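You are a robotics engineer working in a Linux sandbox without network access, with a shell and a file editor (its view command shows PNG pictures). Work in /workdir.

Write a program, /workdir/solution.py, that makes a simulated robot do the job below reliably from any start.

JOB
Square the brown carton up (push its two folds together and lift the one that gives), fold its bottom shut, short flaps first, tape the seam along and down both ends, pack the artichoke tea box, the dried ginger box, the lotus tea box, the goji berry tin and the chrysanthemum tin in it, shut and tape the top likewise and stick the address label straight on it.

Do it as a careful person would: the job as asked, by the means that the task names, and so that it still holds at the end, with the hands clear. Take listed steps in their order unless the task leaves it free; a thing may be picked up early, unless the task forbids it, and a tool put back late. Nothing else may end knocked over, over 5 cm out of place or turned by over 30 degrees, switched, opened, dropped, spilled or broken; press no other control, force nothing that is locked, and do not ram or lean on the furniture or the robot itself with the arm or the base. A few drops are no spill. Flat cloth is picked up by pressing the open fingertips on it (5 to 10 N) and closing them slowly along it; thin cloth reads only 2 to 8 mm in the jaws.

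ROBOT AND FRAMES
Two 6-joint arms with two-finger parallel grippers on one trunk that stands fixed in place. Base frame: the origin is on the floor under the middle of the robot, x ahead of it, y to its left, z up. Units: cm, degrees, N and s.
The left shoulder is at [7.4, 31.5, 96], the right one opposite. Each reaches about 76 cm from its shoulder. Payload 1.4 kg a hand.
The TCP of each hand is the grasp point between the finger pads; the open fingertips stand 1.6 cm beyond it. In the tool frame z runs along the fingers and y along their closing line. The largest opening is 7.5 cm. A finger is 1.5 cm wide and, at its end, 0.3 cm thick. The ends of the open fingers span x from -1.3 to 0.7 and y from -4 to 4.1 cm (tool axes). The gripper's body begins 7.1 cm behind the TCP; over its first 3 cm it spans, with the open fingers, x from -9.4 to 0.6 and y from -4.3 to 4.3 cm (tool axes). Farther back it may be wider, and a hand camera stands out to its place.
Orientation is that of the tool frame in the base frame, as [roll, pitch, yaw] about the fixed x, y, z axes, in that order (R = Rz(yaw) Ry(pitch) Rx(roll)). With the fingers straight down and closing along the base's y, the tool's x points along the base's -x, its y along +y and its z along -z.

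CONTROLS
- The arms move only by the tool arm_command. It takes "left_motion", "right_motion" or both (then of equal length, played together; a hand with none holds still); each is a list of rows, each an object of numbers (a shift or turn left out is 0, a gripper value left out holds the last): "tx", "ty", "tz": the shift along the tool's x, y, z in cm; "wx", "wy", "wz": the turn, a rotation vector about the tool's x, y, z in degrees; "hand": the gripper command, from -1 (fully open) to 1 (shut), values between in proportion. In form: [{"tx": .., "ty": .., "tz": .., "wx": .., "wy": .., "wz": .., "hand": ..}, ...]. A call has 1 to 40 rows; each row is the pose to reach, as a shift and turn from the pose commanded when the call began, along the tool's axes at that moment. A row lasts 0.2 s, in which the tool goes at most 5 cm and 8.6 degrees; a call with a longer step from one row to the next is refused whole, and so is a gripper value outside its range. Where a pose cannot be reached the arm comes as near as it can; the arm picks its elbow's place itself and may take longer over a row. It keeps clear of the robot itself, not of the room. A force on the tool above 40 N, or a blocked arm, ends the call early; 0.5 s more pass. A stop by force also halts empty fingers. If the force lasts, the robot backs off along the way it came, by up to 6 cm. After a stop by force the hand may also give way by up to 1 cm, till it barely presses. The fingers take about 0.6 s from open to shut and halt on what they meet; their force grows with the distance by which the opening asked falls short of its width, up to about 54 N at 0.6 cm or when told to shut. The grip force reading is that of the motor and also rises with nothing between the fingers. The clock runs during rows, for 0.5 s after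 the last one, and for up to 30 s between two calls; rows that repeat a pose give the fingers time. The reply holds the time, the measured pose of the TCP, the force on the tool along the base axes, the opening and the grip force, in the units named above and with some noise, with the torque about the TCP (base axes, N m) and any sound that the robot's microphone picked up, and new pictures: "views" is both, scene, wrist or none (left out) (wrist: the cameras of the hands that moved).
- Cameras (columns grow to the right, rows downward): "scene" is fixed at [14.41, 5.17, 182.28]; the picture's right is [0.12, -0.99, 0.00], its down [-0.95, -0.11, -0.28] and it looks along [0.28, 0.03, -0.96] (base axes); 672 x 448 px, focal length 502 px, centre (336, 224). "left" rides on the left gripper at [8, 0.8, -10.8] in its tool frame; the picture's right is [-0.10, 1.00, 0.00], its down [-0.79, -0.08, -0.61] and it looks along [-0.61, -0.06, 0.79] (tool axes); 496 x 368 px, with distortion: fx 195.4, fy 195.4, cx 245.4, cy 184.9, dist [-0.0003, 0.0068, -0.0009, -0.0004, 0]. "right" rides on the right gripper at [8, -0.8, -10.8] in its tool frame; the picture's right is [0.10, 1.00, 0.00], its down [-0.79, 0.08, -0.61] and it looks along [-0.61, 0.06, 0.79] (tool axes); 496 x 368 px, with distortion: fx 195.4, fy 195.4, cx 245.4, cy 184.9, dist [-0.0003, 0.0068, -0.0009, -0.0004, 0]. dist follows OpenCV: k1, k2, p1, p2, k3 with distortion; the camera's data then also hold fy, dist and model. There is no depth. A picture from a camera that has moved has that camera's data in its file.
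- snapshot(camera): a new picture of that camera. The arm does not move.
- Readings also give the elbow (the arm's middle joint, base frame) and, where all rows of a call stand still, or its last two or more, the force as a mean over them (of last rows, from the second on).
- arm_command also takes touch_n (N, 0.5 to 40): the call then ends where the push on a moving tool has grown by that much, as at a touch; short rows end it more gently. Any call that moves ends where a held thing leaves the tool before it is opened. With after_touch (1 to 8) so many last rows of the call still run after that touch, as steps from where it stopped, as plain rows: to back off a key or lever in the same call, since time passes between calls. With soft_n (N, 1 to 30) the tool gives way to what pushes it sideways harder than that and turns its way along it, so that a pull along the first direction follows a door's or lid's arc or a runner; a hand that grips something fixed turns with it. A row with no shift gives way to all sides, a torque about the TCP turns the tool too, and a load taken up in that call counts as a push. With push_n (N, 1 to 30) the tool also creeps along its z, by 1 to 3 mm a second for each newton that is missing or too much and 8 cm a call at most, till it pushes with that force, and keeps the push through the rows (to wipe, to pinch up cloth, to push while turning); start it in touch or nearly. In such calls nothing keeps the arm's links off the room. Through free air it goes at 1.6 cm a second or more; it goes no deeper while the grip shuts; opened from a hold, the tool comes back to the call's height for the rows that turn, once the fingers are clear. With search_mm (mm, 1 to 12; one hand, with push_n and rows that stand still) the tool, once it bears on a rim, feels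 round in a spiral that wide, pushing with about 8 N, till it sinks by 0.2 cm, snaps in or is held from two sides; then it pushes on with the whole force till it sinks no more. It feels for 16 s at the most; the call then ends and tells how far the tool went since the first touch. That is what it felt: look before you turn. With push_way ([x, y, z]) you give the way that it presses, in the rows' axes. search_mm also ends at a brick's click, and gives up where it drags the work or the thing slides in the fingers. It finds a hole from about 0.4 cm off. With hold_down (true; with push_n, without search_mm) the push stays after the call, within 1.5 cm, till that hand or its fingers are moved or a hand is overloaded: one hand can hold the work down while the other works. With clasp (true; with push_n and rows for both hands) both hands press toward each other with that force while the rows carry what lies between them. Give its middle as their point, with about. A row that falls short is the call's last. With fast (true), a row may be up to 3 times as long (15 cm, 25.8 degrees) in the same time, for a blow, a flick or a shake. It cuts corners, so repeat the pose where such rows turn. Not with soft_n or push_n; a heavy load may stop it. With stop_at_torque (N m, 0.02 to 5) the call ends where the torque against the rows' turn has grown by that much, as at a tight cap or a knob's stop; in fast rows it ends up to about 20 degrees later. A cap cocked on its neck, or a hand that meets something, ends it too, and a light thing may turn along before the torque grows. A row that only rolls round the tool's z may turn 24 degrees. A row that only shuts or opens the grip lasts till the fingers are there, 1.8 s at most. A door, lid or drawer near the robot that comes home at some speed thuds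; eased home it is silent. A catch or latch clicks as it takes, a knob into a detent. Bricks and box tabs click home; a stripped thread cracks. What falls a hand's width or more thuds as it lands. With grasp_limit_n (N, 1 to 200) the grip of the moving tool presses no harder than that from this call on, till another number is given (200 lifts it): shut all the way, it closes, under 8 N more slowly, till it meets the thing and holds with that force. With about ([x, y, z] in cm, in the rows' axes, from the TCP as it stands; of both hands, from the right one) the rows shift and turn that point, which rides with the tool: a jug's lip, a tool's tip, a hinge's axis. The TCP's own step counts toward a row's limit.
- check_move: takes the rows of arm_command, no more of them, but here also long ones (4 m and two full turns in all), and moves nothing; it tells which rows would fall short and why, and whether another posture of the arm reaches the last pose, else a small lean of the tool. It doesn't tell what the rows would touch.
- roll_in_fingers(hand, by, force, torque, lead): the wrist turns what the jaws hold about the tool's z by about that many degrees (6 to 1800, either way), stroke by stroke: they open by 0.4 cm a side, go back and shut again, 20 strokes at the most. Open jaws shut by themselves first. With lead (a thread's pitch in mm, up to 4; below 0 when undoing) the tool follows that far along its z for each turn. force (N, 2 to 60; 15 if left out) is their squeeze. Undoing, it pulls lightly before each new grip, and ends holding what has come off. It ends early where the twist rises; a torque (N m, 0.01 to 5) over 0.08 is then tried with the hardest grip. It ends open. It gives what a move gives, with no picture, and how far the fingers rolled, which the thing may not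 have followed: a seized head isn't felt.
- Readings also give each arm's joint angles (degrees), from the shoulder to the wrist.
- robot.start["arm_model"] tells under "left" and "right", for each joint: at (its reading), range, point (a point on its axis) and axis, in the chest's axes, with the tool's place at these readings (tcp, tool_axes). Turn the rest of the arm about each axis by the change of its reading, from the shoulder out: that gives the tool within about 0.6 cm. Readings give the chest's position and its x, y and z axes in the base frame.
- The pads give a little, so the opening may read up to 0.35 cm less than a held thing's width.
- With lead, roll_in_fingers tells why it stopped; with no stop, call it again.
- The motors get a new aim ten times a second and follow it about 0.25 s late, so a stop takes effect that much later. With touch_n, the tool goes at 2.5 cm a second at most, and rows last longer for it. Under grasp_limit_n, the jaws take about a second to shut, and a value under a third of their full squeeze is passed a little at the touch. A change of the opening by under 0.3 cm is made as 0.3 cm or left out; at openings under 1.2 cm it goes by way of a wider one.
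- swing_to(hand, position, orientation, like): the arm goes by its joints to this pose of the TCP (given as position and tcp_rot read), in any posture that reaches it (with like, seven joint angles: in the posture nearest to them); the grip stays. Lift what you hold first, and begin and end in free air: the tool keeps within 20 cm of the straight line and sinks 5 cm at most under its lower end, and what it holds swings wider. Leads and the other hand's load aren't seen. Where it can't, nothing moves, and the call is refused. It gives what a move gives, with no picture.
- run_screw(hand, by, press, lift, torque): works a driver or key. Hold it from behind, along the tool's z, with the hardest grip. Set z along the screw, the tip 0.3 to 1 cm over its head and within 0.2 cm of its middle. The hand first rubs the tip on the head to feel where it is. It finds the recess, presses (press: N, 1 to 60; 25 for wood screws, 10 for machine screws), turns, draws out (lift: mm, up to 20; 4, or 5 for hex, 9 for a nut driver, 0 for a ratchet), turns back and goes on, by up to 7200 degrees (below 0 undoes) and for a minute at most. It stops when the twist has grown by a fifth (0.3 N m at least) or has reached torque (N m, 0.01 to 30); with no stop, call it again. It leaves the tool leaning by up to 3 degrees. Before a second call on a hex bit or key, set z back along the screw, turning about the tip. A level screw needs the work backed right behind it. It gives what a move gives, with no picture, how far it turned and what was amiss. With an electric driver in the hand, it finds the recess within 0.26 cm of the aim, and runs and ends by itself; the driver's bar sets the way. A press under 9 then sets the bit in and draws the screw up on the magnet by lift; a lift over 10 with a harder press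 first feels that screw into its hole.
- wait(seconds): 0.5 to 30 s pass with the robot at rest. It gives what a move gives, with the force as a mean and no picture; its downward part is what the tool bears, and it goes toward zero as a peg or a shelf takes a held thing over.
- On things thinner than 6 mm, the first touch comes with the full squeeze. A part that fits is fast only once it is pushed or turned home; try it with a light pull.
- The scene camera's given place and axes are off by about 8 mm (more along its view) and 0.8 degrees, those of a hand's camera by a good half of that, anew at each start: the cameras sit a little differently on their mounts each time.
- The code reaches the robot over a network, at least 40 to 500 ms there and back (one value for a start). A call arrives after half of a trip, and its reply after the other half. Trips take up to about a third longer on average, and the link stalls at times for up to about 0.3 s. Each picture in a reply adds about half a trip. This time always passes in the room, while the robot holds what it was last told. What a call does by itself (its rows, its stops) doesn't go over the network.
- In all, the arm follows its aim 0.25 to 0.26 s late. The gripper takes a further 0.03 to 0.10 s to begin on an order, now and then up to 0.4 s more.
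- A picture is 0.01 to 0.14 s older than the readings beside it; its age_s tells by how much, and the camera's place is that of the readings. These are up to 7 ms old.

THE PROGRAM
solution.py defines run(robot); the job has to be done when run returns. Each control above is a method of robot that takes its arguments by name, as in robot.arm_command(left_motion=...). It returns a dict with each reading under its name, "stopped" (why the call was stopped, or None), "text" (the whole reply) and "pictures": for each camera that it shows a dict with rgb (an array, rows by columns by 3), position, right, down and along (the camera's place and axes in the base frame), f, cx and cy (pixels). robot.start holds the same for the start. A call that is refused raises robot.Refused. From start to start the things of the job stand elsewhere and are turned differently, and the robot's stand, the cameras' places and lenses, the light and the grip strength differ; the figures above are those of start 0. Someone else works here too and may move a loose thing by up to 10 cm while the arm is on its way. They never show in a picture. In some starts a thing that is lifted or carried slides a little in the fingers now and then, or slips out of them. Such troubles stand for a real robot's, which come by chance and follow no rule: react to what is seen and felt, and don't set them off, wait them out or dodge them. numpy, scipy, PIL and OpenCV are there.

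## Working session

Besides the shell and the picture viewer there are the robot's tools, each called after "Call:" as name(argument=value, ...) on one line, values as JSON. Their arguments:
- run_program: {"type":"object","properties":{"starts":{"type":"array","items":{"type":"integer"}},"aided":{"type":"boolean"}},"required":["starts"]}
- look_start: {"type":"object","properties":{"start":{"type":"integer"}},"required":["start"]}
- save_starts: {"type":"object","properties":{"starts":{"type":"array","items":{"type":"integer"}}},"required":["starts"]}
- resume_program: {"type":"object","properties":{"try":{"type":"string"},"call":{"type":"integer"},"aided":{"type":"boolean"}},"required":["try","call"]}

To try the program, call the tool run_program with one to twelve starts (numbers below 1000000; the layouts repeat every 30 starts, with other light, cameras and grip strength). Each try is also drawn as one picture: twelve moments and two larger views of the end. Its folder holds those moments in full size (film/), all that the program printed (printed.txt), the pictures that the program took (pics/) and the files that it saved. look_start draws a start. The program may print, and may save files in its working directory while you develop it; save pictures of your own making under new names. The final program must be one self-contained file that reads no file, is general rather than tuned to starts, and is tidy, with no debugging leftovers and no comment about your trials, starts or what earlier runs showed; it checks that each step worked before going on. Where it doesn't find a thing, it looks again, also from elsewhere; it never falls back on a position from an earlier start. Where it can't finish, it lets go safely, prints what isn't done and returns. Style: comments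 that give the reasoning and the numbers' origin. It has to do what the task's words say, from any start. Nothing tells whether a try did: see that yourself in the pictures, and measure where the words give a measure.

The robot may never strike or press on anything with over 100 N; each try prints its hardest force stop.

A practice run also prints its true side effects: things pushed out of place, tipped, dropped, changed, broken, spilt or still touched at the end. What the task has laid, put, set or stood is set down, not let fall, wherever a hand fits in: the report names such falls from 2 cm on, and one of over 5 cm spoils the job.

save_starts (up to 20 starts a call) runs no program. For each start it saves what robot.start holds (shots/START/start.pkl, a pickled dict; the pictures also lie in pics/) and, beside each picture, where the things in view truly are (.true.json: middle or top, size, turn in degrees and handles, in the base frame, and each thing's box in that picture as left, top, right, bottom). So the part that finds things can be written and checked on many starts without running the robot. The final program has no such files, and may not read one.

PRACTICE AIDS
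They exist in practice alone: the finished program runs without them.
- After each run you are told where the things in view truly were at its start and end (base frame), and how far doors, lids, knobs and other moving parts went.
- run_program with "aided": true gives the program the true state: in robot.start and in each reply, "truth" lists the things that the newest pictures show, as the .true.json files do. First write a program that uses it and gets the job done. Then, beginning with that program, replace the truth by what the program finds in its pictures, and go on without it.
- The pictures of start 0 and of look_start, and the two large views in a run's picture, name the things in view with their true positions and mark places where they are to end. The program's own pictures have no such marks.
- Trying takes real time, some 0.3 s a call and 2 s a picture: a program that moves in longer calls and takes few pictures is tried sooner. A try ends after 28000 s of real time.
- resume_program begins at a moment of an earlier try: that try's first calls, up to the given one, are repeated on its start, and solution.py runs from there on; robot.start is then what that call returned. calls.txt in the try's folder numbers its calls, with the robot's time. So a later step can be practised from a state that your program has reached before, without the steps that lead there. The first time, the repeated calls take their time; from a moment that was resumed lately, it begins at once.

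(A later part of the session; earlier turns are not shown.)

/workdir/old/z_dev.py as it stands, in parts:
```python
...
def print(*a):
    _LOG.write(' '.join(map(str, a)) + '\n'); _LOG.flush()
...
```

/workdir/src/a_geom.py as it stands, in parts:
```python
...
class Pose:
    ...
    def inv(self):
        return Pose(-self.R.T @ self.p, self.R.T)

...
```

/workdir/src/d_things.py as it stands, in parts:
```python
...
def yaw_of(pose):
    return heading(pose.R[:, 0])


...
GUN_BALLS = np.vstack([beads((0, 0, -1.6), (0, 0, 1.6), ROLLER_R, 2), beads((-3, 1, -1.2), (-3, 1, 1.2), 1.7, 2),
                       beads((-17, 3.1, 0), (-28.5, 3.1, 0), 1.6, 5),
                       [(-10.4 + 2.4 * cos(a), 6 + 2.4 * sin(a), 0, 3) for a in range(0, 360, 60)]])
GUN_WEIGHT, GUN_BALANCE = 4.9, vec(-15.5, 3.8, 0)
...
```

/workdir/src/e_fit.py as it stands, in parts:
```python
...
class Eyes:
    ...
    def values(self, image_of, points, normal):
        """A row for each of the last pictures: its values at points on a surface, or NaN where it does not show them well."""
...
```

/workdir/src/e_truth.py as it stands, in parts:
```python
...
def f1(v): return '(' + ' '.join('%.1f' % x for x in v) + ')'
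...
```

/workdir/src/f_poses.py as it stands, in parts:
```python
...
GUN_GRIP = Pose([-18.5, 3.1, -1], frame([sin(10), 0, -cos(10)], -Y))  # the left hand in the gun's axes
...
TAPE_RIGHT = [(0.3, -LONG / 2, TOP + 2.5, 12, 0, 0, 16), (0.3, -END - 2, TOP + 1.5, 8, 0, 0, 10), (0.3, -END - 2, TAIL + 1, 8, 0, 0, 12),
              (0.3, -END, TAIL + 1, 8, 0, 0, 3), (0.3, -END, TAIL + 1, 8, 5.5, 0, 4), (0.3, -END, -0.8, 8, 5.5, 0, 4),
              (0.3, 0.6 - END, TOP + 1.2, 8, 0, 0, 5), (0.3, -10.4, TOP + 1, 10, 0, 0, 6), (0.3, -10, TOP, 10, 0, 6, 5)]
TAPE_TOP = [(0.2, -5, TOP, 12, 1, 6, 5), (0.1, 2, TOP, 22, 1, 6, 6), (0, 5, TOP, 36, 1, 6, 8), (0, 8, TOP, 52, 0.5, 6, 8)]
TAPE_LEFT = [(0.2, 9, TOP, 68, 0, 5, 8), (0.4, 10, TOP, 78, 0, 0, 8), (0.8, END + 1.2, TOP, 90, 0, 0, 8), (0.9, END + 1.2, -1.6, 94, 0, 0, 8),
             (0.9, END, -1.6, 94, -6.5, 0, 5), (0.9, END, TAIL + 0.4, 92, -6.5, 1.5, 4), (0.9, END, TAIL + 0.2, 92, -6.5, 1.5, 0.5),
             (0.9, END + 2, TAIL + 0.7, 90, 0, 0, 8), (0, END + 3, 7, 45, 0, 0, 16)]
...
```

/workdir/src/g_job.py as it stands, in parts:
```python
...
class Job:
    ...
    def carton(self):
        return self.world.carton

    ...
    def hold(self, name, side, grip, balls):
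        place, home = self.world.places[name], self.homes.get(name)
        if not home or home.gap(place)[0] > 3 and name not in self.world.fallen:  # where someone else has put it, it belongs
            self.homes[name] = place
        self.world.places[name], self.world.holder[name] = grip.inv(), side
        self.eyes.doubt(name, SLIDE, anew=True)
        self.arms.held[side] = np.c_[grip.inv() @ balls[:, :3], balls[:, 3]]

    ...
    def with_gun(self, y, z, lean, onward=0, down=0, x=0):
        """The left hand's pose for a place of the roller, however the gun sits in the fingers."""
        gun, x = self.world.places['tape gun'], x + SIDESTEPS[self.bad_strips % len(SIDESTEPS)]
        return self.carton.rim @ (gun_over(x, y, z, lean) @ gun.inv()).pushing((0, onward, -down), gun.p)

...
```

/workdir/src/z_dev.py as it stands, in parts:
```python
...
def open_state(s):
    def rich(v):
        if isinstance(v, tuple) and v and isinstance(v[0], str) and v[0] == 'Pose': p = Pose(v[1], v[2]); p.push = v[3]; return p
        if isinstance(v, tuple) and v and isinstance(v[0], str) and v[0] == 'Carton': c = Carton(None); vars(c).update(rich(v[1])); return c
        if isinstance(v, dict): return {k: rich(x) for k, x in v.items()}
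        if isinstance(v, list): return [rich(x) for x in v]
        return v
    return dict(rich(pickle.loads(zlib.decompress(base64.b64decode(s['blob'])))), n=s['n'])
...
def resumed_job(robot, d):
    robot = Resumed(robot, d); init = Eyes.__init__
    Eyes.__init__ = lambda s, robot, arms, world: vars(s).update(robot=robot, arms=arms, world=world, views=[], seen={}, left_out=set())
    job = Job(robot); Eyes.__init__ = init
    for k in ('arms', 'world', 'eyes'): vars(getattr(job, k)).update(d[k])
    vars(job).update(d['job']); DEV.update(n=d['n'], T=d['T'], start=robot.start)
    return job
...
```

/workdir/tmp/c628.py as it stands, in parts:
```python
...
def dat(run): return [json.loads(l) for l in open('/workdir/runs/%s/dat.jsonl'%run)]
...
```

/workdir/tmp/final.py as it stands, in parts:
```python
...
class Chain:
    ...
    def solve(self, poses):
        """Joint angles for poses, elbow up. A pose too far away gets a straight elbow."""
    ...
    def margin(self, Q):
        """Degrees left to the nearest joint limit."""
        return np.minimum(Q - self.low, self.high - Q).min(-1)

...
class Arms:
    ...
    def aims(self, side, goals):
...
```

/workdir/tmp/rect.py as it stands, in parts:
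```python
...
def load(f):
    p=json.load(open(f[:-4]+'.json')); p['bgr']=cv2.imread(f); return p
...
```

```bash
cd /workdir; cat src/b_arm.py; sed -n 1,95p src/f_poses.py; cat src/z_dev.py | cut -c1-220
```

```text
# ---------------------------------------------------------------- the arms' shape and reach

JOINTS = [0, 1, 3, 4, 5, 6]  # the third of the seven readings belongs to no joint
SQUARE = vec(0, 0, 90, 0, 90, 0)  # the posture with the upper arm upright and the rest pointing ahead
WRIST = vec(-4.45, 0, -16.7)  # where the last two axes cross, in the tool frame (arm model)


def beads(a, b, radius, count):
    """Balls (x, y, z, radius) in a row."""
    return np.c_[np.linspace(a, b, count), np.full(count, radius)]


def hand_balls(opening):
    """The gripper in its tool frame: two wedge-shaped fingers, the body and the camera on its stalk."""
    balls = [beads((8, 0, -10.8), (9, 0, -12.2), 2, 2), beads((1, 0, -13), (6, 0, -13), 1, 3)]
    for s in (1, -1):
        y = s * opening / 2
        balls += [beads((-0.3, y, 1.1), (-0.3, y + s, -6), 0.8, 5), beads((-1.6, y, -0.8), (-7.6, y + s, -6), 0.8, 5),
                  beads((-8.2, 3.4 * s, -7.8), (-0.7, 3.3 * s, -8.3), 1.6, 4), [(-7.9, 3.4 * s, -7.6, 2.2)]]
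    return np.vstack(balls)


class Chain:
    """Kinematics of one arm, from the robot's own arm model. Joint angles come in rows."""

    def __init__(self, start, side):
        model, chest = start['arm_model'][side], np.array(start['chest position'])
        self.zero = np.array(model['at'])[JOINTS]
        self.low, self.high = np.array(model['range'])[JOINTS].T
        self.points = np.array(model['point'])[JOINTS] + chest
        self.axes = np.array([unit(model['axis'][j]) for j in JOINTS])
        self.tcp = Pose(np.array(model['tcp']) + chest, nearest_rotation(np.array(model['tool_axes']).T))
        self.points, self.axes, self.tcp, self.zero = *self.links(SQUARE), self.pose(SQUARE), SQUARE
        _, shoulder, elbow, bend, _, _ = self.points
        wrist = self.tcp @ WRIST
        self.upper, self.fore, self.stub = norm(elbow - shoulder), norm(bend - elbow), norm(wrist - bend)
        self.straight = math.degrees(math.asin((bend - elbow)[2] / self.fore))
        self.low[2] = self.straight + 10  # the elbow keeps some bend, so that it can still give
        # The links as the scene camera shows them, by the joint that each one follows.
        self.balls = {1: beads(shoulder + 9 * Z, elbow, 4.5, 4),
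                      2: beads(elbow + [3, 0, 5], bend, 4, 6),
                      3: beads(wrist + 6 * Z, wrist, 3.6, 2),
                      4: beads(wrist + 3 * X, wrist + 6 * X, 3.4, 2)}

    def frames(self, Q):
        """For each joint, how its link has turned and shifted from the square posture."""
        angles = np.radians(np.atleast_2d(Q) - self.zero)[:, :, None, None]
        R, t, frames = np.eye(3), np.zeros(3), []
        for j, (point, axis) in enumerate(zip(self.points, self.axes)):
            K = np.cross(np.eye(3), axis)
            own = np.eye(3) + np.sin(angles[:, j]) * K + (1 - np.cos(angles[:, j])) * (K @ K)
            t, R = t + (R @ (point - own @ point)[..., None])[..., 0], R @ own
            frames.append((R, t))
        return frames

    def links(self, q):
        frames = self.frames(q)
        return (np.array([R[0] @ point + t[0] for (R, t), point in zip(frames, self.points)]),
                np.array([R[0] @ axis for (R, _), axis in zip(frames, self.axes)]))

    def poses(self, Q):
        return [Pose(t, R) @ self.tcp for R, t in zip(*self.frames(Q)[-1])]

    def pose(self, q):
        return self.poses(q)[0]

    def solve(self, poses):
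        """Joint angles for poses, elbow up. A pose too far away gets a straight elbow."""
        R, wrist = np.array([p.R for p in poses]), np.array([p @ WRIST for p in poses]) - self.points[0]
        base = np.arctan2(wrist[:, 1], wrist[:, 0])
        out = np.c_[np.cos(base), np.sin(base), 0 * base]
        along = R[:, :, 2]
        pitch = np.arctan2(-along[:, 2], (along * out).sum(1))
        sway = np.arcsin(np.clip((along * np.cross(Z, out)).sum(1), -1, 1))
        under = -np.sin(pitch)[:, None] * out - np.cos(pitch)[:, None] * Z
        roll = np.arctan2((np.cross(R[:, :, 0], under) * along).sum(1), (R[:, :, 0] * under).sum(1))
        shoulder = self.points[1] - self.points[0]
        r = np.hypot(*wrist.T[:2]) - shoulder[0] - self.stub * np.cos(pitch)
        z = wrist[:, 2] - shoulder[2] + self.stub * np.sin(pitch)
        bend = np.arccos(np.clip((r * r + z * z - self.upper ** 2 - self.fore ** 2) / (2 * self.upper * self.fore), -1, 1))
        lean = np.arctan2(r, z) - np.arctan2(self.fore * np.sin(bend), self.upper + self.fore * np.cos(bend))
        elbow = bend + math.radians(self.straight)
        sense = np.sign(self.axes[0, 2])  # the two arms count these three joints as mirror images
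        return np.degrees(np.c_[sense * base, lean, elbow, pitch - lean - elbow + np.pi / 2, np.pi / 2 - sense * sway, -sense * roll])

    def margin(self, Q):
        """Degrees left to the nearest joint limit."""
        return np.minimum(Q - self.low, self.high - Q).min(-1)

    def body(self, Q, hand):
        """The arm's balls and those given in the tool frame, as (postures, balls, 4)."""
        frames = self.frames(Q)
        parts = [*self.balls.items(), (5, np.c_[self.tcp @ hand[:, :3], hand[:, 3]])]
        centres = np.concatenate([b[:, :3] @ frames[j][0].transpose(0, 2, 1) + frames[j][1][:, None] for j, b in parts], 1)
        radii = np.concatenate([b[:, 3] for _, b in parts])
        return np.dstack([centres, np.broadcast_to(radii, centres.shape[:2])])


class Block:
    """A box to keep clear of: its middle's pose and its size."""

    def __init__(self, pose, size):
        self.pose, self.half = pose, np.asarray(size, float) / 2

    def gap(self, balls):
        d = abs(self.pose.inv() @ balls[..., :3]) - self.half
        return (np.linalg.norm(np.maximum(d, 0), axis=-1) + np.minimum(d.max(-1), 0) - balls[..., 3]).min(-1)


def gap_between(a, b):
    """The least gap between two sets of balls, posture by posture."""
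    squares = (a[..., :3] ** 2).sum(-1)[:, :, None] + (b[..., :3] ** 2).sum(-1)[:, None] - 2 * a[..., :3] @ b[..., :3].transpose(0, 2, 1)
    return (np.sqrt(np.maximum(squares, 0)) - a[:, :, None, 3] - b[:, None, :, 3]).min((1, 2))


# ---------------------------------------------------------------- how the hands stand for each piece of work
# Each pose is given in the axes of what is worked on. The leans are those that keep the joints
# off their ends and the hand's body and camera off the flaps.

def tips(point, R, force=(0, 0, 0), at=None):
    return tip_at(vec(*point), R).pushing(force, at)


def dragging(floor, side, up=0):
    """A fingertip on the flat carton, near each end of its upper layer. Far out the hand has to
    point ahead; near the robot its camera would then meet the base plate."""
    pitch = np.interp(floor.p[0], [35, 45], [0, 15])
    if side == 'left':
        return floor @ tips((2.5, 7, 0.85 + up), tool(0, pitch, -15))
    return floor @ tips((2.5, -19, 1.2 + up), tool(20, pitch, 15))


LEFT_FOLD, RIGHT_FOLD = vec(0, 11.26, 0.15), vec(0, -26.8, 0.4)  # fingertips against the flat carton's folds
SPACER = 1.45  # with this opening and the outer finger on the table, the inner one meets the right fold halfway up


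def at_left_fold(point, push=0, down=0):
    return tips(point, tool(0, 8, -21), (0, -push, -down))


def at_right_fold(point, shear=FLAT, push=0, down=0, pitch=12):
    """The right fold swings about the far end of its wall."""
    return tips(point + WIDE * vec(0, cos(FLAT) - cos(shear), sin(shear) - sin(FLAT)), tool(0, pitch, 24), (0, push, -down))


def lifting(tilt, flap, along=4.5, hand=None, reach=0):
    """The right hand on the flap of the lying carton's upper wall, seen from the edge that the
    carton stands up about. The flap points at the robot (0) or up (90)."""
    hand = flap if hand is None else hand
    point = turn(tilt * Y) @ vec(-reach, 0, WIDE + 1.5 * CARD) + along * vec(-cos(flap), 0, sin(flap))
    return tips(point, frame(vec(cos(hand), 0, -sin(hand)) * cos(30) + Y * sin(30), -vec(sin(hand), 0, cos(hand))))


def hanging(reach):
    """How the carton is lifted clear: the tilt at which the hand is right over the edge, and how far beyond the edge's
    final place that should be. Once clear it swings to 75 degrees, which takes the edge back toward the robot."""
    return math.degrees(math.atan2(reach, WIDE + 1.5 * CARD)), 0.75 * (WIDE * sin(75) - reach * cos(75))


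def folding_short(side, angle, force=0, off=0):
    """A shut hand pushing a short flap (rim axes). Deeper in, it pushes nearer the hinge."""
    lean = 21 - angle / 11
    R = turn(-lean * X) @ tool(0, 33) if side == 'left' else turn(lean * X) @ tool(90, 20)
    along = max(4.6, 5.8 - 0.65 * (angle / 90) ** 2)
    return tips(on_flap(side, angle, along, 0.5 + off), R, -force * flap_normal(side, angle))


def holding_short(up=0, force=0):
    """The open left hand leans so that one fingertip presses the right flap down and the flank
    of the other the left flap. That spans 9.8 cm, and the gap between the flaps is 7.2."""
    R = turn(-25 * X) @ tool(0, 32)
    return Pose(vec(3.2, -5, up - 0.4) - R @ vec(0, -4.05, 1.6), R).pushing(-force * Z)


BOTH = 3.2  # the opening with which one hand holds both long flaps


def rolling(wall, angle, back=0, force=(0, 0, 0), hand=None, opening=CARD):
    """A hand that pinches a flap and turns with it, so that nothing shoves the carton: the left one for the
    short flaps, the right one from the end for the long flaps (low for the near one, to pass the end of the
    far one). If it turns less than the flap (hand), it is open and only its outer finger bears on the flap."""
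    hand = angle if hand is None else hand
    if wall in ('near', 'far'):
        upright, along = tool(90, 66 if wall == 'near' else 55), -(8 + back / 2) * Y
    else:
        upright, along = tool(0, 33), (1 - back / 2) * X
    face = on_flap(wall, angle, 5.7 + back, CARD / 2 + 0.3 * sin(angle - hand))
    return tips(face - opening / 2 * flap_normal(wall, hand) + along, turn(hand * np.cross(OUT[wall], Z)) @ upright, force)


def pressing(wall, angle=90, force=0):
    return rolling(wall, angle, 0, -force * flap_normal(wall, angle), 0, BOTH)


def holding_long(up=0, force=0, x=-2.2):
    """The shut left hand on a folded long flap, as a rule the near one."""
    return tips((x, 3, 0.45 + up), tool(0, 50), -force * Z)


# The right hand holds the carton against the gun by friction. Near a corner it would be a mere pivot, so it presses
# as nearly in line with the roller as there is room for, and pushes a little against it: (x, y, push along y).
BRACES = dict(right=(3.8, -7.5, -2), top=(5.5, -8, 0), left=(0.5, -7, 3))


def bracing(stretch, up=0, force=0):
    """The shut hand comes from the far side of the seam, spun so that its wedge points away from the gun."""
    x, y, against = BRACES[stretch]
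    return tips((x, y, 0.35 + up), tool(116, 70, 0, 45), (0, against * bool(force), -force))


def pack_state(job):
    a, w, e = job.arms, job.world, job.eyes
    def plain(v):
        if isinstance(v, Pose): return ('Pose', v.p, v.R, v.push)
        if isinstance(v, Carton): return ('Carton', {k: plain(x) for k, x in vars(v).items()})
        if isinstance(v, dict): return {k: plain(x) for k, x in v.items()}
        if isinstance(v, list): return [plain(x) for x in v]
        return v
    d = dict(T=DEV['T'], model={k: DEV['start'][k] for k in ('arm_model', 'chest position')},
             arms={k: getattr(a, k) for k in ('aim', 'goal', 'fault', 'adrift', 'load', 'held', 'read', 'reply')}, world=vars(w),
             eyes={k: getattr(e, k) for k in ('casts', 'mount', 'skew', 'slots', 'cov', 'postures')},
             job={k: v for k, v in vars(job).items() if k not in ('arms', 'world', 'eyes')})
    d['arms']['reply'] = {k: v for k, v in a.reply.items() if k not in ('pictures', 'truth')}
    return dict(n=DEV['n'], blob=base64.b64encode(zlib.compress(pickle.dumps(plain(d)))).decode())
def open_state(s):
    def rich(v):
        if isinstance(v, tuple) and v and isinstance(v[0], str) and v[0] == 'Pose': p = Pose(v[1], v[2]); p.push = v[3]; return p
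        if isinstance(v, tuple) and v and isinstance(v[0], str) and v[0] == 'Carton': c = Carton(None); vars(c).update(rich(v[1])); return c
        if isinstance(v, dict): return {k: rich(x) for k, x in v.items()}
        if isinstance(v, list): return [rich(x) for x in v]
        return v
    return dict(rich(pickle.loads(zlib.decompress(base64.b64decode(s['blob'])))), n=s['n'])
class Resumed:
    def __init__(s, robot, d): s._r = robot; s.start = dict(d['arms']['reply'], **d['model'])
    def __getattr__(s, k): return getattr(s._r, k)
def resumed_job(robot, d):
    robot = Resumed(robot, d); init = Eyes.__init__
    Eyes.__init__ = lambda s, robot, arms, world: vars(s).update(robot=robot, arms=arms, world=world, views=[], seen={}, left_out=set())
    job = Job(robot); Eyes.__init__ = init
    for k in ('arms', 'world', 'eyes'): vars(getattr(job, k)).update(d[k])
    vars(job).update(d['job']); DEV.update(n=d['n'], T=d['T'], start=robot.start)
    return job
def run(robot):
    R = min(RESUME, key=lambda r: abs(r['clock'] - robot.start['clock']) + norm(vec(*r['right']) - robot.start['right_position'])) if robot.start['clock'] > 1 else None
    if R: job = resumed_job(robot, open_state(R['state'])); note('resumed', R['run'], 'clock %.1f, was %.1f' % (robot.start['clock'], R['clock']))
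    else: DEV['start'] = robot.start; job = Job(robot)
    if fake(robot): robot.job = job
    t0 = time.process_time()
    try:
        for k, (name, step) in enumerate(job.steps()):
            if R and k < R['step']: continue
            if k >= globals().get('STOP', 99): break
            job.arms.wait(0.5); r = job.arms.reply
            dump(step=k, name=name, clock=r['clock'], right=r['right_position'], state=pack_state(job))
            note('== %d %s: call %d, clock %.0f, cpu %.1f' % (k, name, DEV['n'], r['clock'], time.process_time() - t0)); job.attempt(step)
        job.arms.wait(0.5); r = job.arms.reply
        dump(step=k if k >= globals().get('STOP', 99) else k + 1, name='end', clock=r['clock'], right=r['right_position'], state=pack_state(job))
        note('== end: call %d, clock %.0f, cpu %.1f' % (DEV['n'], job.arms.reply['clock'], time.process_time() - t0), 'rest %.1f' % DEV.get('rest', 0))
    except Trouble as e:
        note('GAVE UP', e, 'clock %.0f' % job.arms.reply['clock'])
        if fake(robot): raise
        job.give_up()
    except Exception:
        import traceback; note(traceback.format_exc()[-1500:])
        if fake(robot): raise
```

```bash
cd /workdir; cat tmp/c628.py | head -40; python3 - <<'E'
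import json
for l in open('runs/073_start757/dat.jsonl'):
    d=json.loads(l)
    if d.get('call',d.get('n')) in (488,490,534,536,582,674):
        print({k:(v if not isinstance(v,(list,dict)) or len(str(v))<120 else '...') for k,v in d.items()})
E
```

```text
import sys
sys.argv=sys.argv[:1]
exec(open('/workdir/tmp/sv2.py').read())
def dat(run): return [json.loads(l) for l in open('/workdir/runs/%s/dat.jsonl'%run)]
def state(run,step): return open_state([d for d in dat(run) if d.get('step')==step][0]['state'])
o=Eyes.search; N='artichoke tea box'
def search(s,views,name,shifts,changes):
    p0=s.place(name); o(s,views,name,shifts,changes); p=s.place(name); print('search',len(shifts),f1([*p0.p,yaw_of(p0)]),f1([*p.p,yaw_of(p)]))
Eyes.search=search
f=Eyes.fit_all
def fit_all(s,*a):
    f(s,*a); p=s.place(N); print('fit',f1([*p.p,yaw_of(p)]),s.quality(N),s.evidence())
Eyes.fit_all=fit_all
job=replay('072_start628',11,339); print(job.world.places['table'].p,yaw_of(job.world.places['table']))
v=job.eyes.views[1]; cv2.imwrite('/workdir/tmp/a.png',cv2.resize(v.hidden.astype(np.uint8)*255,None,fx=6,fy=6))
{'n': 488, 'control': 'arm_command', 'extra': ['heard: rip, rip, rip, rip'], 'r': '...'}
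{'n': 490, 'control': 'arm_command', 'extra': '...', 'r': '...'}
{'n': 534, 'control': 'arm_command', 'extra': ['heard: rip, rip, rip, rip, rip'], 'r': '...'}
{'n': 536, 'control': 'arm_command', 'extra': '...', 'r': '...'}
{'n': 582, 'control': 'arm_command', 'extra': '...', 'r': '...'}
{'n': 674, 'control': 'arm_command', 'extra': '...', 'r': '...'}
```

```bash
cd /workdir; cat tmp/sv2.py | head -60; cat > tmp/c757.py <<'E'
import sys
sys.argv=sys.argv[:1]
exec(open('/workdir/tmp/sv2.py').read())
def dat(run): return [json.loads(l) for l in open('/workdir/runs/%s/dat.jsonl'%run)]
def state(run,step): return open_state([d for d in dat(run) if d.get('step')==step][0]['state'])
run='073_start757'
for d in dat(run):
    if d.get('n') in (486,488,490,534,536,582,674) and 'r' in d: print(d['n'],d['r']['left_joint angles'])
d=state(run,13)
class R: pass
job=resumed_job(R(),d)
ch=job.arms.chain['left']; print(ch.low,ch.high)
print('site',job.site.p,yaw_of(job.site),'place',job.carton.place.p,yaw_of(job.carton.place))
job.hold('tape gun','left',GUN_GRIP,GUN_BALLS); job.arms.load['left'] = GUN_WEIGHT * Z, GUN_GRIP.inv() @ GUN_BALANCE
for place in (job.site,job.carton.place):
  job.carton.place=place
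  for st in TAPE_RIGHT[1:6]+TAPE_TOP[-1:]+TAPE_LEFT:
    x,y,z,lean,on,dn,_=st
    g=job.with_gun(y,z,lean,on,dn,x); a,=job.arms.aims('left',[g])
    print(st, f1(ch.solve([g])[0]), f1(ch.solve([a])[0]), '%.1f'%ch.margin(ch.solve([a]))[0])
E
python3 tmp/c757.py
```

```text
import sys
args=sys.argv[1:]; sys.argv=sys.argv[:1]
exec(open('/workdir/tmp/sv.py').read())
exec(open('/workdir/tmp/rp.py').read())
def surveyed2(run,idx):
    """idx: index of the snapshot triple among survey snapshots"""
    D=[]
    for l in open('/workdir/runs/%s/dat.jsonl'%run):
        D.append(json.loads(l))
        if D[-1].get('step')==1: break
    st=open_state([d for d in D if d.get('step')==0][0]['state']); P='/workdir/runs/%s/pics/'%run
    start=dict(st['arms']['reply'],**st['model'],pictures={c:pic(P+'000_%s.png'%c) for c in CAMERAS})
    F=[f for f in sorted(glob.glob(P+'*.png')) if not f.split('/')[-1].startswith('000_')]
    PI=[(d,f) for d,f in zip([d for d in D if 'pic' in d],F) if d['tag']!='film'][3*idx:3*idx+3]
    R={d['n']:d for d in D if 'r' in d}; k=PI[0][0]['n']
    T={t['name'].replace('brown carton ',''):t for d in R.values() for t in d['r'].get('truth',[])}
    class Rb:
        Refused=Exception
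        def snapshot(s,camera): return dict(R[k]['r'],text='',stopped=None,pictures={camera:pic([f for d,f in PI if f.endswith(camera+'.png')][0])})
    r=Rb(); r.start=start; job=Job(r); a=job.arms; a.reply=R[k-1]['r']; a.read={s:a.reading(s) for s in SIDES}
    DEV['T'].clear(); DEV['T'].update(T); DEV['new']={}; return job
def report(job):
    e=job.eyes
    return ' '.join('%s %.2f/%d'%(n[:5],e.quality(n),e.seen.get(n,(0,0))[1]) for n in ('table','carton','instruction board',*LOOSE))+' table'+f1([*job.world.places['table'].p[:2],yaw_of(job.world.places['table'])])+' '+off_truth(job.carton)+' '+str(errors(job))
if args:
    for i in map(int,args[1:]):
        job=surveyed2(args[0],i); m=job.eyes.survey(); print(i,m,report(job),flush=True); overlay(job,'/workdir/tmp/a%d.png'%i)
486 [62.7, 8.4, 0.0, 114.1, -23.3, 134.0, 19.3]
488 [-2.4, -1.6, 0.0, 147.1, -52.2, 64.7, 48.2]
490 [-22.3, 52.3, 0.0, 128.8, -85.2, 41.1, 87.1]
534 [-2.8, -0.7, 0.0, 147.7, -54.6, 64.2, 48.3]
536 [-16.0, 30.4, 0.0, 142.9, -85.0, 48.4, 75.1]
582 [-16.4, 27.9, 0.0, 146.0, -85.0, 49.6, 73.9]
674 [-22.3, 50.7, 0.0, 129.6, -84.9, 40.1, 86.1]
[-148.          -88.           23.75208403  -88.            2.         -118.        ] [173. 118. 175.  88. 178. 118.]
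site [37.10336271  2.45014235 74.        ] -27.327049203447615 place [40.11352901  1.94849113 74.        ] -15.689598078801227
(0.3, -14.6, 2.925, 8, 0, 0, 10) (70.5 5.0 116.0 -17.8 131.0 16.8) (71.8 2.8 114.8 -26.5 133.0 18.0) 45.0
(0.3, -14.6, -4.5, 8, 0, 0, 12) (70.5 12.4 126.2 -35.4 131.0 16.8) (71.8 10.2 125.0 -44.1 133.0 18.0) 43.9
(0.3, -12.6, -4.5, 8, 0, 0, 3) (68.0 9.8 129.5 -36.6 128.6 16.1) (69.3 7.7 128.3 -45.4 130.5 17.3) 42.6
(0.3, -12.6, -4.5, 8, 5.5, 0, 4) (68.0 9.8 129.5 -36.6 128.6 16.1) (67.7 8.1 129.4 -39.8 136.4 10.1) 41.6
(0.3, -12.6, -0.8, 8, 5.5, 0, 4) (68.0 5.3 124.9 -27.5 128.6 16.1) (67.7 3.5 124.7 -30.7 136.4 10.1) 41.6
(0, 8, 1.425, 52, 0.5, 6, 8) (-5.0 5.7 141.1 -48.9 50.0 47.3) (-3.9 5.2 141.3 -53.3 52.5 43.7) 33.7
(0.2, 9, 1.425, 68, 0, 5, 8) (-12.5 23.8 137.1 -65.3 41.0 64.0) (-11.3 23.0 137.1 -70.9 42.7 61.0) 17.1
(0.4, 10, 1.425, 78, 0, 0, 8) (-15.8 36.1 132.4 -75.1 37.1 75.4) (-14.5 34.3 131.8 -81.4 38.3 78.2) 6.6
(0.8, 13.799999999999999, 1.425, 90, 0, 0, 8) (-20.2 45.6 120.2 -63.1 33.0 80.5) (-18.9 43.7 119.7 -69.1 33.4 83.3) 18.9
(0.9, 13.799999999999999, -1.6, 94, 0, 0, 8) (-20.5 55.8 117.4 -71.7 32.7 85.4) (-19.2 53.9 117.0 -77.7 33.1 88.2) 10.3
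(0.9, 12.6, -1.6, 94, -6.5, 0, 5) (-19.3 55.3 119.8 -73.8 33.8 85.8) (-16.1 53.8 120.3 -78.7 28.9 89.1) 9.3
(0.9, 12.6, -5.1, 92, -6.5, 1.5, 4) (-19.1 60.7 117.4 -76.3 34.0 83.4) (-15.9 59.7 118.1 -81.1 29.6 85.1) 6.9
(0.9, 12.6, -5.3, 92, -6.5, 1.5, 0.5) (-19.1 61.2 117.2 -76.6 34.0 83.4) (-15.9 60.1 117.9 -81.3 29.6 85.1) 6.7
(0.9, 14.6, -4.8, 90, 0, 0, 8) (-20.9 58.9 114.6 -70.5 32.4 80.2) (-19.6 57.0 114.2 -76.4 32.7 83.0) 11.6
(0, 15.6, 7, 45, 0, 0, 16) (-12.6 1.7 123.9 -25.3 43.4 37.9) (-11.3 -0.2 122.9 -32.4 44.1 40.2) 42.1
(0.3, -14.6, 2.925, 8, 0, 0, 10) (66.4 16.8 101.2 -13.0 138.3 19.4) (67.7 14.5 100.0 -21.4 140.5 20.6) 37.5
(0.3, -14.6, -4.5, 8, 0, 0, 12) (66.4 22.9 111.0 -29.0 138.3 19.4) (67.7 20.6 109.9 -37.3 140.5 20.6) 37.5
(0.3, -12.6, -4.5, 8, 0, 0, 3) (64.6 20.1 115.3 -30.9 136.6 18.8) (65.9 17.8 114.2 -39.4 138.7 19.9) 39.3
(0.3, -12.6, -4.5, 8, 5.5, 0, 4) (64.6 20.1 115.3 -30.9 136.6 18.8) (64.3 18.3 115.4 -32.7 144.5 12.7) 33.5
(0.3, -12.6, -0.8, 8, 5.5, 0, 4) (64.6 16.3 111.0 -22.8 136.6 18.8) (64.3 14.4 110.9 -24.6 144.5 12.7) 33.5
(0, 8, 1.425, 52, 0.5, 6, 8) (-2.8 -0.6 148.3 -50.9 63.7 49.4) (-1.7 -1.0 148.7 -54.3 66.1 45.8) 26.3
(0.2, 9, 1.425, 68, 0, 5, 8) (-12.6 18.3 147.4 -70.9 52.5 65.4) (-11.3 17.6 147.4 -75.9 54.2 62.4) 12.1
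(0.4, 10, 1.425, 78, 0, 0, 8) (-17.0 31.9 143.8 -82.9 47.5 76.3) (-15.7 30.1 143.3 -90.2 48.8 79.1) -2.2
(0.8, 13.799999999999999, 1.425, 90, 0, 0, 8) (-23.2 41.5 133.7 -74.7 41.5 83.4) (-21.9 39.6 133.2 -81.4 42.1 86.1) 6.6
(0.9, 13.799999999999999, -1.6, 94, 0, 0, 8) (-23.5 53.3 130.6 -84.4 41.1 88.0) (-22.2 51.4 130.2 -91.1 41.8 90.8) -3.1
(0.9, 12.6, -1.6, 94, -6.5, 0, 5) (-21.9 53.1 132.4 -86.3 42.7 88.4) (-18.8 51.6 132.9 -92.2 37.9 91.7) -4.2
(0.9, 12.6, -5.1, 92, -6.5, 1.5, 4) (-21.8 59.3 129.7 -89.3 42.9 86.1) (-18.6 58.2 130.3 -94.7 38.5 87.7) -6.7
(0.9, 12.6, -5.3, 92, -6.5, 1.5, 0.5) (-21.8 59.7 129.4 -89.5 42.9 86.1) (-18.6 58.7 130.1 -95.0 38.5 87.7) -7.0
(0.9, 14.6, -4.8, 90, 0, 0, 8) (-24.1 56.5 127.9 -83.8 40.6 83.1) (-22.8 54.6 127.6 -90.4 41.2 85.9) -2.4
(0, 15.6, 7, 45, 0, 0, 16) (-12.6 -7.4 133.0 -27.0 54.9 40.5) (-11.3 -9.2 131.9 -34.9 55.8 42.8) 43.1
```

```bash
cd /workdir; grep -l "joint 4 at its end" runs/0[4-7]*/log.txt | tr '\n' ' '; echo; ls -d runs/0[4-7]* | wc -l; grep -H "out of reach" runs/0[5-7]*/log.txt | cut -c1-200 | head -30; grep -B8 -A10 "TROUBLE" runs/073_start767/log.txt | cut -c1-200;  grep -B12 -A6 "leant" runs/073_start727/log.txt | cut -c1-200
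```

```text
runs/059_start160/log.txt runs/063_start508/log.txt runs/073_start757/log.txt 
126
runs/052_start104/log.txt:   >> 173  left hand out of reach, approached as far as the arm can: row 10 (row 10: the arm is stretched; short by 0.7 cm and 2.0 degrees)
runs/052_start104/log.txt:   >> 176  left hand out of reach, approached as far as the arm can: row 3 (row 3: the arm is stretched; short by 0.6 cm and 0.0 degrees)
runs/052_start104/log.txt:   >> 177  left hand out of reach, approached as far as the arm can: row 1 (row 1: the arm is stretched; short by 0.8 cm and 1.0 degrees)
runs/052_start104/log.txt:   >> 178  left hand out of reach, approached as far as the arm can: row 9 (row 9: the arm can't take that pose from this posture; short by 2.2 cm and 4.0 degrees) heard: sna
runs/055_start134/log.txt:   >> 187  left hand out of reach, approached as far as the arm can: row 3 (row 3: the arm can't take that pose from this posture; short by 1.1 cm and 4.0 degrees)
runs/055_start134/log.txt:   >> 188  left hand out of reach, approached as far as the arm can: row 1 (row 1: the arm can't take that pose from this posture; short by 1.8 cm and 0.0 degrees)
runs/059_start159/log.txt:   >> 257  left hand out of reach, approached as far as the arm can: row 12 (row 12: joint 4, 6 at its end (1 is at the shoulder); short by 2.5 cm and 8.0 degrees)
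runs/059_start159/log.txt:   >> 260  left hand out of reach, approached as far as the arm can: row 1 (row 1: joint 6 at its end (1 is at the shoulder); short by 2.2 cm and 5.0 degrees)
runs/059_start159/log.txt:   >> 263  left hand out of reach, approached as far as the arm can: row 1 (row 1: joint 6 at its end (1 is at the shoulder); short by 3.0 cm and 5.0 degrees)
runs/059_start159/log.txt:   >> 273  left hand out of reach, approached as far as the arm can: row 11 (row 11: joint 6 at its end (1 is at the shoulder); short by 0.8 cm and 3.0 degrees)
runs/059_start159/log.txt:   >> 274  left hand out of reach, approached as far as the arm can: row 2 (row 2: joint 6 at its end (1 is at the shoulder); short by 1.2 cm and 2.0 degrees)
runs/059_start159/log.txt:   >> 276  left hand out of reach, approached as far as the arm can: row 1 (row 1: joint 6 at its end (1 is at the shoulder); short by 1.6 cm and 5.0 degrees)
runs/059_start159/log.txt:   >> 279  left hand out of reach, approached as far as the arm can: row 1 (row 1: joint 6 at its end (1 is at the shoulder); short by 2.3 cm and 5.0 degrees)
runs/059_start159/log.txt:   >> 289  left hand out of reach, approached as far as the arm can: row 11 (row 11: joint 6 at its end (1 is at the shoulder); short by 1.0 cm and 3.0 degrees)
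runs/059_start159/log.txt:   >> 290  left hand out of reach, approached as far as the arm can: row 2 (row 2: joint 6 at its end (1 is at the shoulder); short by 1.1 cm and 2.0 degrees)
runs/059_start159/log.txt:   >> 292  left hand out of reach, approached as far as the arm can: row 1 (row 1: joint 6 at its end (1 is at the shoulder); short by 1.7 cm and 6.0 degrees)
runs/059_start159/log.txt:   >> 295  left hand out of reach, approached as far as the arm can: row 1 (row 1: joint 6 at its end (1 is at the shoulder); short by 2.4 cm and 5.0 degrees)
runs/059_start159/log.txt:   >> 305  left hand out of reach, approached as far as the arm can: row 11 (row 11: joint 6 at its end (1 is at the shoulder); short by 1.2 cm and 4.0 degrees)
runs/059_start159/log.txt:   >> 306  left hand out of reach, approached as far as the arm can: row 2 (row 2: joint 6 at its end (1 is at the shoulder); short by 1.3 cm and 1.0 degrees)
runs/059_start159/log.txt:   >> 308  left hand out of reach, approached as far as the arm can: row 1 (row 1: joint 6 at its end (1 is at the shoulder); short by 1.7 cm and 6.0 degrees)
runs/059_start159/log.txt:   >> 311  left hand out of reach, approached as far as the arm can: row 1 (row 1: joint 6 at its end (1 is at the shoulder); short by 2.6 cm and 6.0 degrees)
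runs/059_start159/log.txt:   >> 321  left hand out of reach, approached as far as the arm can: row 11 (row 11: joint 6 at its end (1 is at the shoulder); short by 1.2 cm and 4.0 degrees)
runs/059_start159/log.txt:   >> 322  left hand out of reach, approached as far as the arm can: row 2 (row 2: joint 6 at its end (1 is at the shoulder); short by 1.3 cm and 2.0 degrees)
runs/059_start159/log.txt:   >> 324  left hand out of reach, approached as far as the arm can: row 1 (row 1: joint 6 at its end (1 is at the shoulder); short by 1.7 cm and 6.0 degrees)
runs/059_start159/log.txt:   >> 327  left hand out of reach, approached as far as the arm can: row 1 (row 1: joint 6 at its end (1 is at the shoulder); short by 2.5 cm and 6.0 degrees)
runs/059_start160/log.txt:   >> 146  left hand out of reach, approached as far as the arm can: row 7 (row 7: the arm can't take that pose from this posture; short by 1.9 cm and 0.0 degrees)
runs/059_start160/log.txt:   >> 147  left hand out of reach, approached as far as the arm can: row 1 (row 1: the arm can't take that pose from this posture; short by 4.1 cm and 0.0 degrees)
runs/059_start160/log.txt:   >> 152  left hand out of reach, approached as far as the arm can: row 2 (row 2: the arm can't take that pose from this posture; short by 1.2 cm and 0.0 degrees)
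runs/059_start160/log.txt:   >> 153  left hand out of reach, approached as far as the arm can: row 1 (row 1: the arm can't take that pose from this posture; short by 3.1 cm and 0.0 degrees)
runs/059_start160/log.txt:   >> 158  left hand out of reach, approached as far as the arm can: row 2 (row 2: the arm can't take that pose from this posture; short by 1.1 cm and 0.0 degrees)
389 far90 |l(-0.0 0.0 0.4) |r(0.3 -0.1 0.2) w3.21 D(0.7 -0.4 -1.0) t90  6.5
393  see carton q0.82/295 2/4 (38.9 -1.3 -30.1) sh91 f[90,90,87,90] D(1.0 -1.1 -0.9) t90 
== 13 taping the top: call 394, clock 598, cpu 85.7
grasp gun [0 0 0] ease 5.1, 5.3
397  see tape g q0.92/217  (28.4 12.6 76.9 -91.7) D(1.2 -0.5 0.0 -1.3)
398 round |l(0.0 0.2 0.2) w4.98 |r(-0.1 0.6 0.4) w3.19 D(1.0 -1.0 -1.3) t90  tape gun
400  see tape g q0.89/180  (28.4 12.6 76.9 -91.5) D(1.2 -0.5 0.0 -1.5)
407  see carton q0.70/198 2/3 (41.2 -2.8 -43.7) sh90 f[90,90,90,90] D(1.2 -1.1 -2.3) t90 
TROUBLE the carton has moved
416  see tape g q0.93/215  (28.8 10.6 76.9 -89.9) D(1.2 -0.6 0.0 -1.1)
421  see carton q0.70/335 1/3 (40.8 -3.3 -44.0) sh90 f[51,90,52,90] D(1.1 -0.4 -2.0) t90 btf=53 ftf=53
425  see carton q0.70/302  (41.0 -3.1 -44.5) sh89 f[52,90,52,90] D(1.1 -0.7 -1.5) t90 btf=53 ftf=53
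426 near90 |l(-0.6 0.1 0.1) |r(-0.7 -0.0 0.2) w3.18 D(1.4 -0.7 0.5) t90 ftf=51 6.5
432  see carton q0.71/307 1/4 (41.4 -3.0 -42.7) sh89 f[90,90,49,90] D(1.1 -1.0 -1.3) t90 ftf=50
433 far90 |l(0.5 0.1 0.4) |r(0.0 -0.0 0.2) w3.19 D(1.1 -1.0 -1.3) t90  6.5
437  see carton q0.80/279 2/4 (41.3 -3.1 -42.8) sh88 f[90,90,87,90] D(1.1 -1.0 -1.2) t90 
grasp gun [0 0 0] ease 4.9, 5.1
440  see tape g q0.94/217  (28.7 10.6 76.9 -90.0) D(1.2 -0.6 0.0 -1.0)
441 round |l(0.1 0.1 0.2) w4.99 |r(-0.0 0.5 0.4) w3.19 D(1.1 -1.0 -1.3) t90  tape gun
266 hang |r(0.0 -0.5 -0.3) w0.24 D(-6.8 5.6 -20.4) t102 (-21.6 33.7 2.9) y8 t0 ftf=-9
267 down |r(-0.5 0.5 0.8) w0.24 D(-2.1 5.4 -19.4) t90 
272  see carton q0.74/319  (37.1 2.9 -26.3) sh91 f[2,4,-2,-3] D(0.8 0.2 -0.7) t90 ftf=-5
== 7 packing: call 273, clock 385, cpu 57.8
grasp lotus tea box [0 0] ease 0.5
277  see lotus  q0.84/43 0/3 (39.5 31.7 76.8 -89.5) D(0.7 -0.2 0.0 -0.5)
278 round |l(0.1 0.2 0.1) w7.16 D(0.8 0.2 -0.7) t90 (-9.8 27.0 2.8) y26 t0 ftf=-5
280  see lotus  q0.93/50  (39.5 31.7 76.8 -89.0) D(0.7 -0.2 0.0 -1.0)
282 grip |l(0.0 0.1 0.1) w4.52 D(0.8 0.2 -0.7) t90 (-9.7 27.1 2.8) y26 t0 ftf=-5
287  see carton q0.71/230  (37.0 2.7 -26.9) sh91 f[3,4,-7,-3] D(0.7 0.4 -0.1) t90 ftf=-5
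288 in |l(-0.1 0.0 -0.2) w4.52 D(0.7 0.4 -0.1) t90 (4.4 6.3 7.7) y-1 t15 ftf=-5
289 set |l(0.6 -0.3 0.8) w4.52 D(0.7 0.4 -0.1) t90 (5.1 6.2 3.4) y-1 t17 ftf=-7
   >> 290  the left forearm leant on something, up to 5 N
293  see lotus  q0.83/19 0/3 (44.2 6.1 76.7 63.8) D(0.7 -0.2 0.0 1.2)
293 out |l(-0.2 -0.1 -0.4) w5.44 D(1.0 0.5 -1.2) t90 (5.5 6.3 2.7) y2 t0 ftf=-6
== 8 packing: call 294, clock 416, cpu 62.2
grasp chrysanthemum tin [0 0] ease 2.3
298  see chrysa q0.87/29  (42.1 20.8 76.8 0.2) D(0.7 -0.1 0.0 0.0)
299 round |l(0.1 0.0 0.3) w7.24 D(1.0 0.4 -1.1) t90 (-3.1 18.5 2.8) y27 t0 ftf=-6
```

```bash
cd /workdir; cat src/d_things.py; cat > tmp/mg.py <<'E'
import json,glob,sys
import numpy as np
out=[]
for f in sorted(glob.glob('/workdir/runs/0[5-7]*/dat.jsonl')):
    step=None; m={}
    for l in open(f):
        if l.startswith('{"step"') or '"step":' in l[:30]:
            step=json.loads(l)['step']; continue
        if step in (4,13) and '"r":' in l:
            d=json.loads(l)
            if 'r' in d: m[step]=min(m.get(step,0),d['r']['left_joint angles'][4])
    if m: out.append((f.split('/')[-2],m))
a=np.array([v for _,m in out for v in m.values()])
print(len(a),np.percentile(a,[0,1,5,25,50,75]))
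print([(n,m) for n,m in out if min(m.values())<-80])
E
python3 tmp/mg.py
```

```text
# ---------------------------------------------------------------- the things (sizes in cm)

TABLE = 74.0
LONG, WIDE, HIGH, FLAP, CARD = 22.0, 15.0, 10.1, 7.6, 0.35  # the carton: inside length and width, walls, flaps, card
SPRUNG = 52  # degrees that a folded long flap keeps when it is let go
FLAT = 2  # degrees between the walls of the flat carton
OUT = dict(near=-X, left=Y, far=X, right=-Y)  # its walls, as it stands before the robot
ENDS = dict(upper=1, lower=-1)


def spot(x, y, yaw):
    return Pose([x, y, TABLE], turn(yaw * Z))


def yaw_of(pose):
    return heading(pose.R[:, 0])


def hinge(wall):
    """Where a flap turns, seen from the middle of the rim. The short flaps lie one card lower."""
    return OUT[wall] * (WIDE + CARD) / 2 if wall in ('near', 'far') else OUT[wall] * (LONG + CARD) / 2 - CARD * Z


def on_flap(wall, angle, along, off=0):
    """A point so far along a flap that is folded in by an angle, and so far off its middle plane."""
    return hinge(wall) + along * (Z * cos(angle) - OUT[wall] * sin(angle)) + off * flap_normal(wall, angle)


def flap_normal(wall, angle):
    return OUT[wall] * cos(angle) + Z * sin(angle)


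class Carton:
    """The carton as twelve plates. Its own axes: x across, y along the seam, z to the upper end.
    While it lies, that end points at the robot and the far wall is on top."""

    def __init__(self, place, lying=True, shear=FLAT):
        self.place, self.lying, self.shear = place, lying, shear
        self.flaps = {(end, wall): 0.0 for end in ENDS for wall in OUT}

    def copy(self, **changes):
        twin = Carton(self.place, self.lying, self.shear)
        twin.flaps = dict(self.flaps)
        vars(twin).update(changes)
        return twin

    @property
    def shut(self):
        """With one end folded shut it cannot shear."""
        return 90 in self.flaps.values()

    @property
    def pose(self):
        if self.lying:
            return self.place @ Pose((CARD + WIDE / 2 * sin(self.shear)) * Z, turn(-90 * Y))
        return self.place + (HIGH / 2 + (CARD / 2 if self.flaps['lower', 'near'] else FLAP)) * Z

    @property
    def rim(self):
        return self.pose @ Pose(HIGH / 2 * Z)

    def rim_at(self, wall):
        """The rim's axes as one wall has them: an end wall turns with the shear."""
        middle = Pose(OUT[wall] * LONG / 2)
        return self.rim @ middle @ Pose(R=turn((self.shear - 90) * (wall in SIDES) * Z)) @ middle.inv()

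    @property
    def floor(self):
        """Under the middle of the wall that it lies on."""
        return self.place @ Pose(WIDE / 2 * cos(self.shear) * Y)

    def set_flaps(self, angle, *walls):
        self.flaps.update({('upper', wall): angle for wall in walls})

    def turn_over(self):
        """Name its parts anew once it lies with the other end toward the robot."""
        mirror = dict(near='far', far='near', left='left', right='right')
        self.flaps = {(end, wall): self.flaps['lower' if end == 'upper' else 'upper', mirror[wall]] for end, wall in self.flaps}
        self.lying = True

    def plates(self):
        """Each wall and flap as a block whose x is its outward normal."""
        slant = vec(sin(self.shear), -cos(self.shear), 0)
        plates, pose = {}, self.pose
        for wall, out in OUT.items():
            if wall in ('near', 'far'):
                normal, middle, size, width = out, out[0] * slant * WIDE / 2, (CARD, LONG, HIGH), LONG
            else:
                normal, middle, size, width = out[1] * np.cross(Z, slant), out * LONG / 2, (CARD, WIDE, HIGH - 2 * CARD), WIDE - 2 * CARD
            own = pose @ Pose(middle + normal * CARD / 2, np.column_stack([normal, np.cross(Z, normal), Z]))
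            plates[wall] = Block(own, size)
            for end, sign in ENDS.items():
                fold = Pose(sign * size[2] / 2 * Z, turn(-sign * self.flaps[end, wall] * Y))
                plates[end, wall] = Block(own @ fold @ Pose(sign * FLAP / 2 * Z), (CARD, width, FLAP))
        return plates

    def as_seen(self):
        """The same with one lid for the flaps of an end that is shut, as its seam hardly shows."""
        plates = self.plates()
        for end, sign in ENDS.items():
            if all(self.flaps[end, wall] == 90 for wall in OUT):
                plates = {key: plate for key, plate in plates.items() if key[0] != end}
                plates[end] = Block(self.pose @ Pose(sign * HIGH / 2 * Z), (WIDE + 2 * CARD, LONG + CARD, CARD))
        return plates

    def points(self):
        """Points all over it, as balls of no size."""
        grid = np.array([(0, a, b) for a in np.linspace(-1, 1, 5) for b in (-1, 1)])
        return np.vstack([np.c_[plate.pose @ (grid * plate.half), np.zeros(len(grid))] for plate in self.plates().values()])


# The tape gun's axes: from the middle of its roller, x away from the handle, y toward the roll, z along the roller.
ROLLER_R, GUN_HALF = 1.25, 2.9
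GUN_BLOCKS = [((-10.5, 5.9, 0), (10.6, 10.6, 5.8)), ((-2.1, 0.9, 0), (6.8, 4.4, 5.8)), ((-23, 3.1, 0), (13, 2.4, 3))]
GUN_BALLS = np.vstack([beads((0, 0, -1.6), (0, 0, 1.6), ROLLER_R, 2), beads((-3, 1, -1.2), (-3, 1, 1.2), 1.7, 2),
                       beads((-17, 3.1, 0), (-28.5, 3.1, 0), 1.6, 5),
                       [(-10.4 + 2.4 * cos(a), 6 + 2.4 * sin(a), 0, 3) for a in range(0, 360, 60)]])
GUN_WEIGHT, GUN_BALANCE = 4.9, vec(-15.5, 3.8, 0)

BOX, TIN = vec(7.8, 4.6, 4.0), vec(5.3, 5.3, 4.0)
GOODS = {'artichoke tea box': BOX, 'dried ginger box': BOX, 'lotus tea box': BOX, 'goji berry tin': TIN, 'chrysanthemum tin': TIN}
GRIPPED = {'tape gun': 2.2, 'address label': 0, **{name: size[1] for name, size in GOODS.items()}}  # the opening that holds each
BOARD_TOP = TABLE + 0.8  # the goods stand on a cutting board

# The label's axes: from its middle, x along it into the feeder.
LABEL = vec(11.4, 7.6, 0.04)
LABEL_TOP = TABLE + 7.5
FEEDER, FEEDER_PLACE = vec(10.7, 11.9, 7.3), Pose([2.95, 0, -3.85])

# The table's axes start at its near left corner, and the instruction board's under the middle of its foot.
TABLE_OUTLINE = [(0, 0), (0, -84.4), (32.3, -105.2), (59.8, -105.2), (59.8, 0)]
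BOARD, BOARD_LEAN = vec(0.3, 42.2, 30.4), Pose(R=turn(29 * Y)) @ Pose(15.2 * Z)

# What to keep clear of, as (pose, size) in each thing's axes. With the table go the ornament on it and the water cooler beside it.
# The cooler is taken 2 cm larger, since the wrist passes it close by and its motor's edges stand out of their ball by so much.
BLOCKS = {'table': [(Pose([50, -15, 3]), (18, 20, 8)), (Pose([49, -12, 6]), (11, 12, 12)), (Pose([48, 18.5, 6]), (45, 34, 90))],
          'instruction board': [(BOARD_LEAN, BOARD + 1)],
          'tape gun': [(Pose(middle), size) for middle, size in GUN_BLOCKS],
          'label feeder': [(Pose(-0.4 * X), FEEDER + [1, 0, 0.4])],
          'address label': [(Pose(), LABEL + 0.4 * Z)],
          **{name: [(Pose(), size)] for name, size in GOODS.items()}}
ROBOT = [Block(Pose([4.5, 0, 87]), (24, 84, 5)), Block(Pose([0, 0, 120]), (8, 8, 70))]  # its base plate and camera mast


class World:
    """Where everything was last seen or put."""

    def __init__(self):
        self.carton = None
        self.places = {}  # of the other things, by name
        self.holder = {}  # the hand that holds a thing; its place is then in that tool's frame
        self.fallen, self.on_end = set(), set()  # the things that have slipped out, and the boxes that have landed on an end

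    def room(self, without=()):
        """What stands on and around the table, but for the carton."""
        return ROBOT + [Block(place @ pose, size) for name, place in self.places.items()
                        if name not in without and name not in self.holder for pose, size in BLOCKS[name]]

    def table(self):
        return Block(self.places['table'] @ Pose([30, -52, -2]), (60, 104, 4))

    def obstacles(self):
        if not self.carton:  # nothing is known yet, but nothing on the table is higher than this
            return ROBOT + [Block(Pose([60, 0, TABLE]), (80, 130, 16))]
        return self.room() + [self.table()] + list(self.carton.plates().values())

    def from_edge(self, points):
        """How far points lie inside the table's near edge and its cut right corner."""
        x, y, _ = np.moveaxis(self.places['table'].inv() @ points[..., :3], -1, 0)
        return np.minimum(x, (y + 84) * cos(32) + x * sin(32))Traceback (most recent call last):
  File "/workdir/tmp/mg.py", line 11, in <module>
    if 'r' in d: m[step]=min(m.get(step,0),d['r']['left_joint angles'][4])
                                           ~~~~~~^^^^^^^^^^^^^^^^^^^^^
KeyError: 'left_joint angles'
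```

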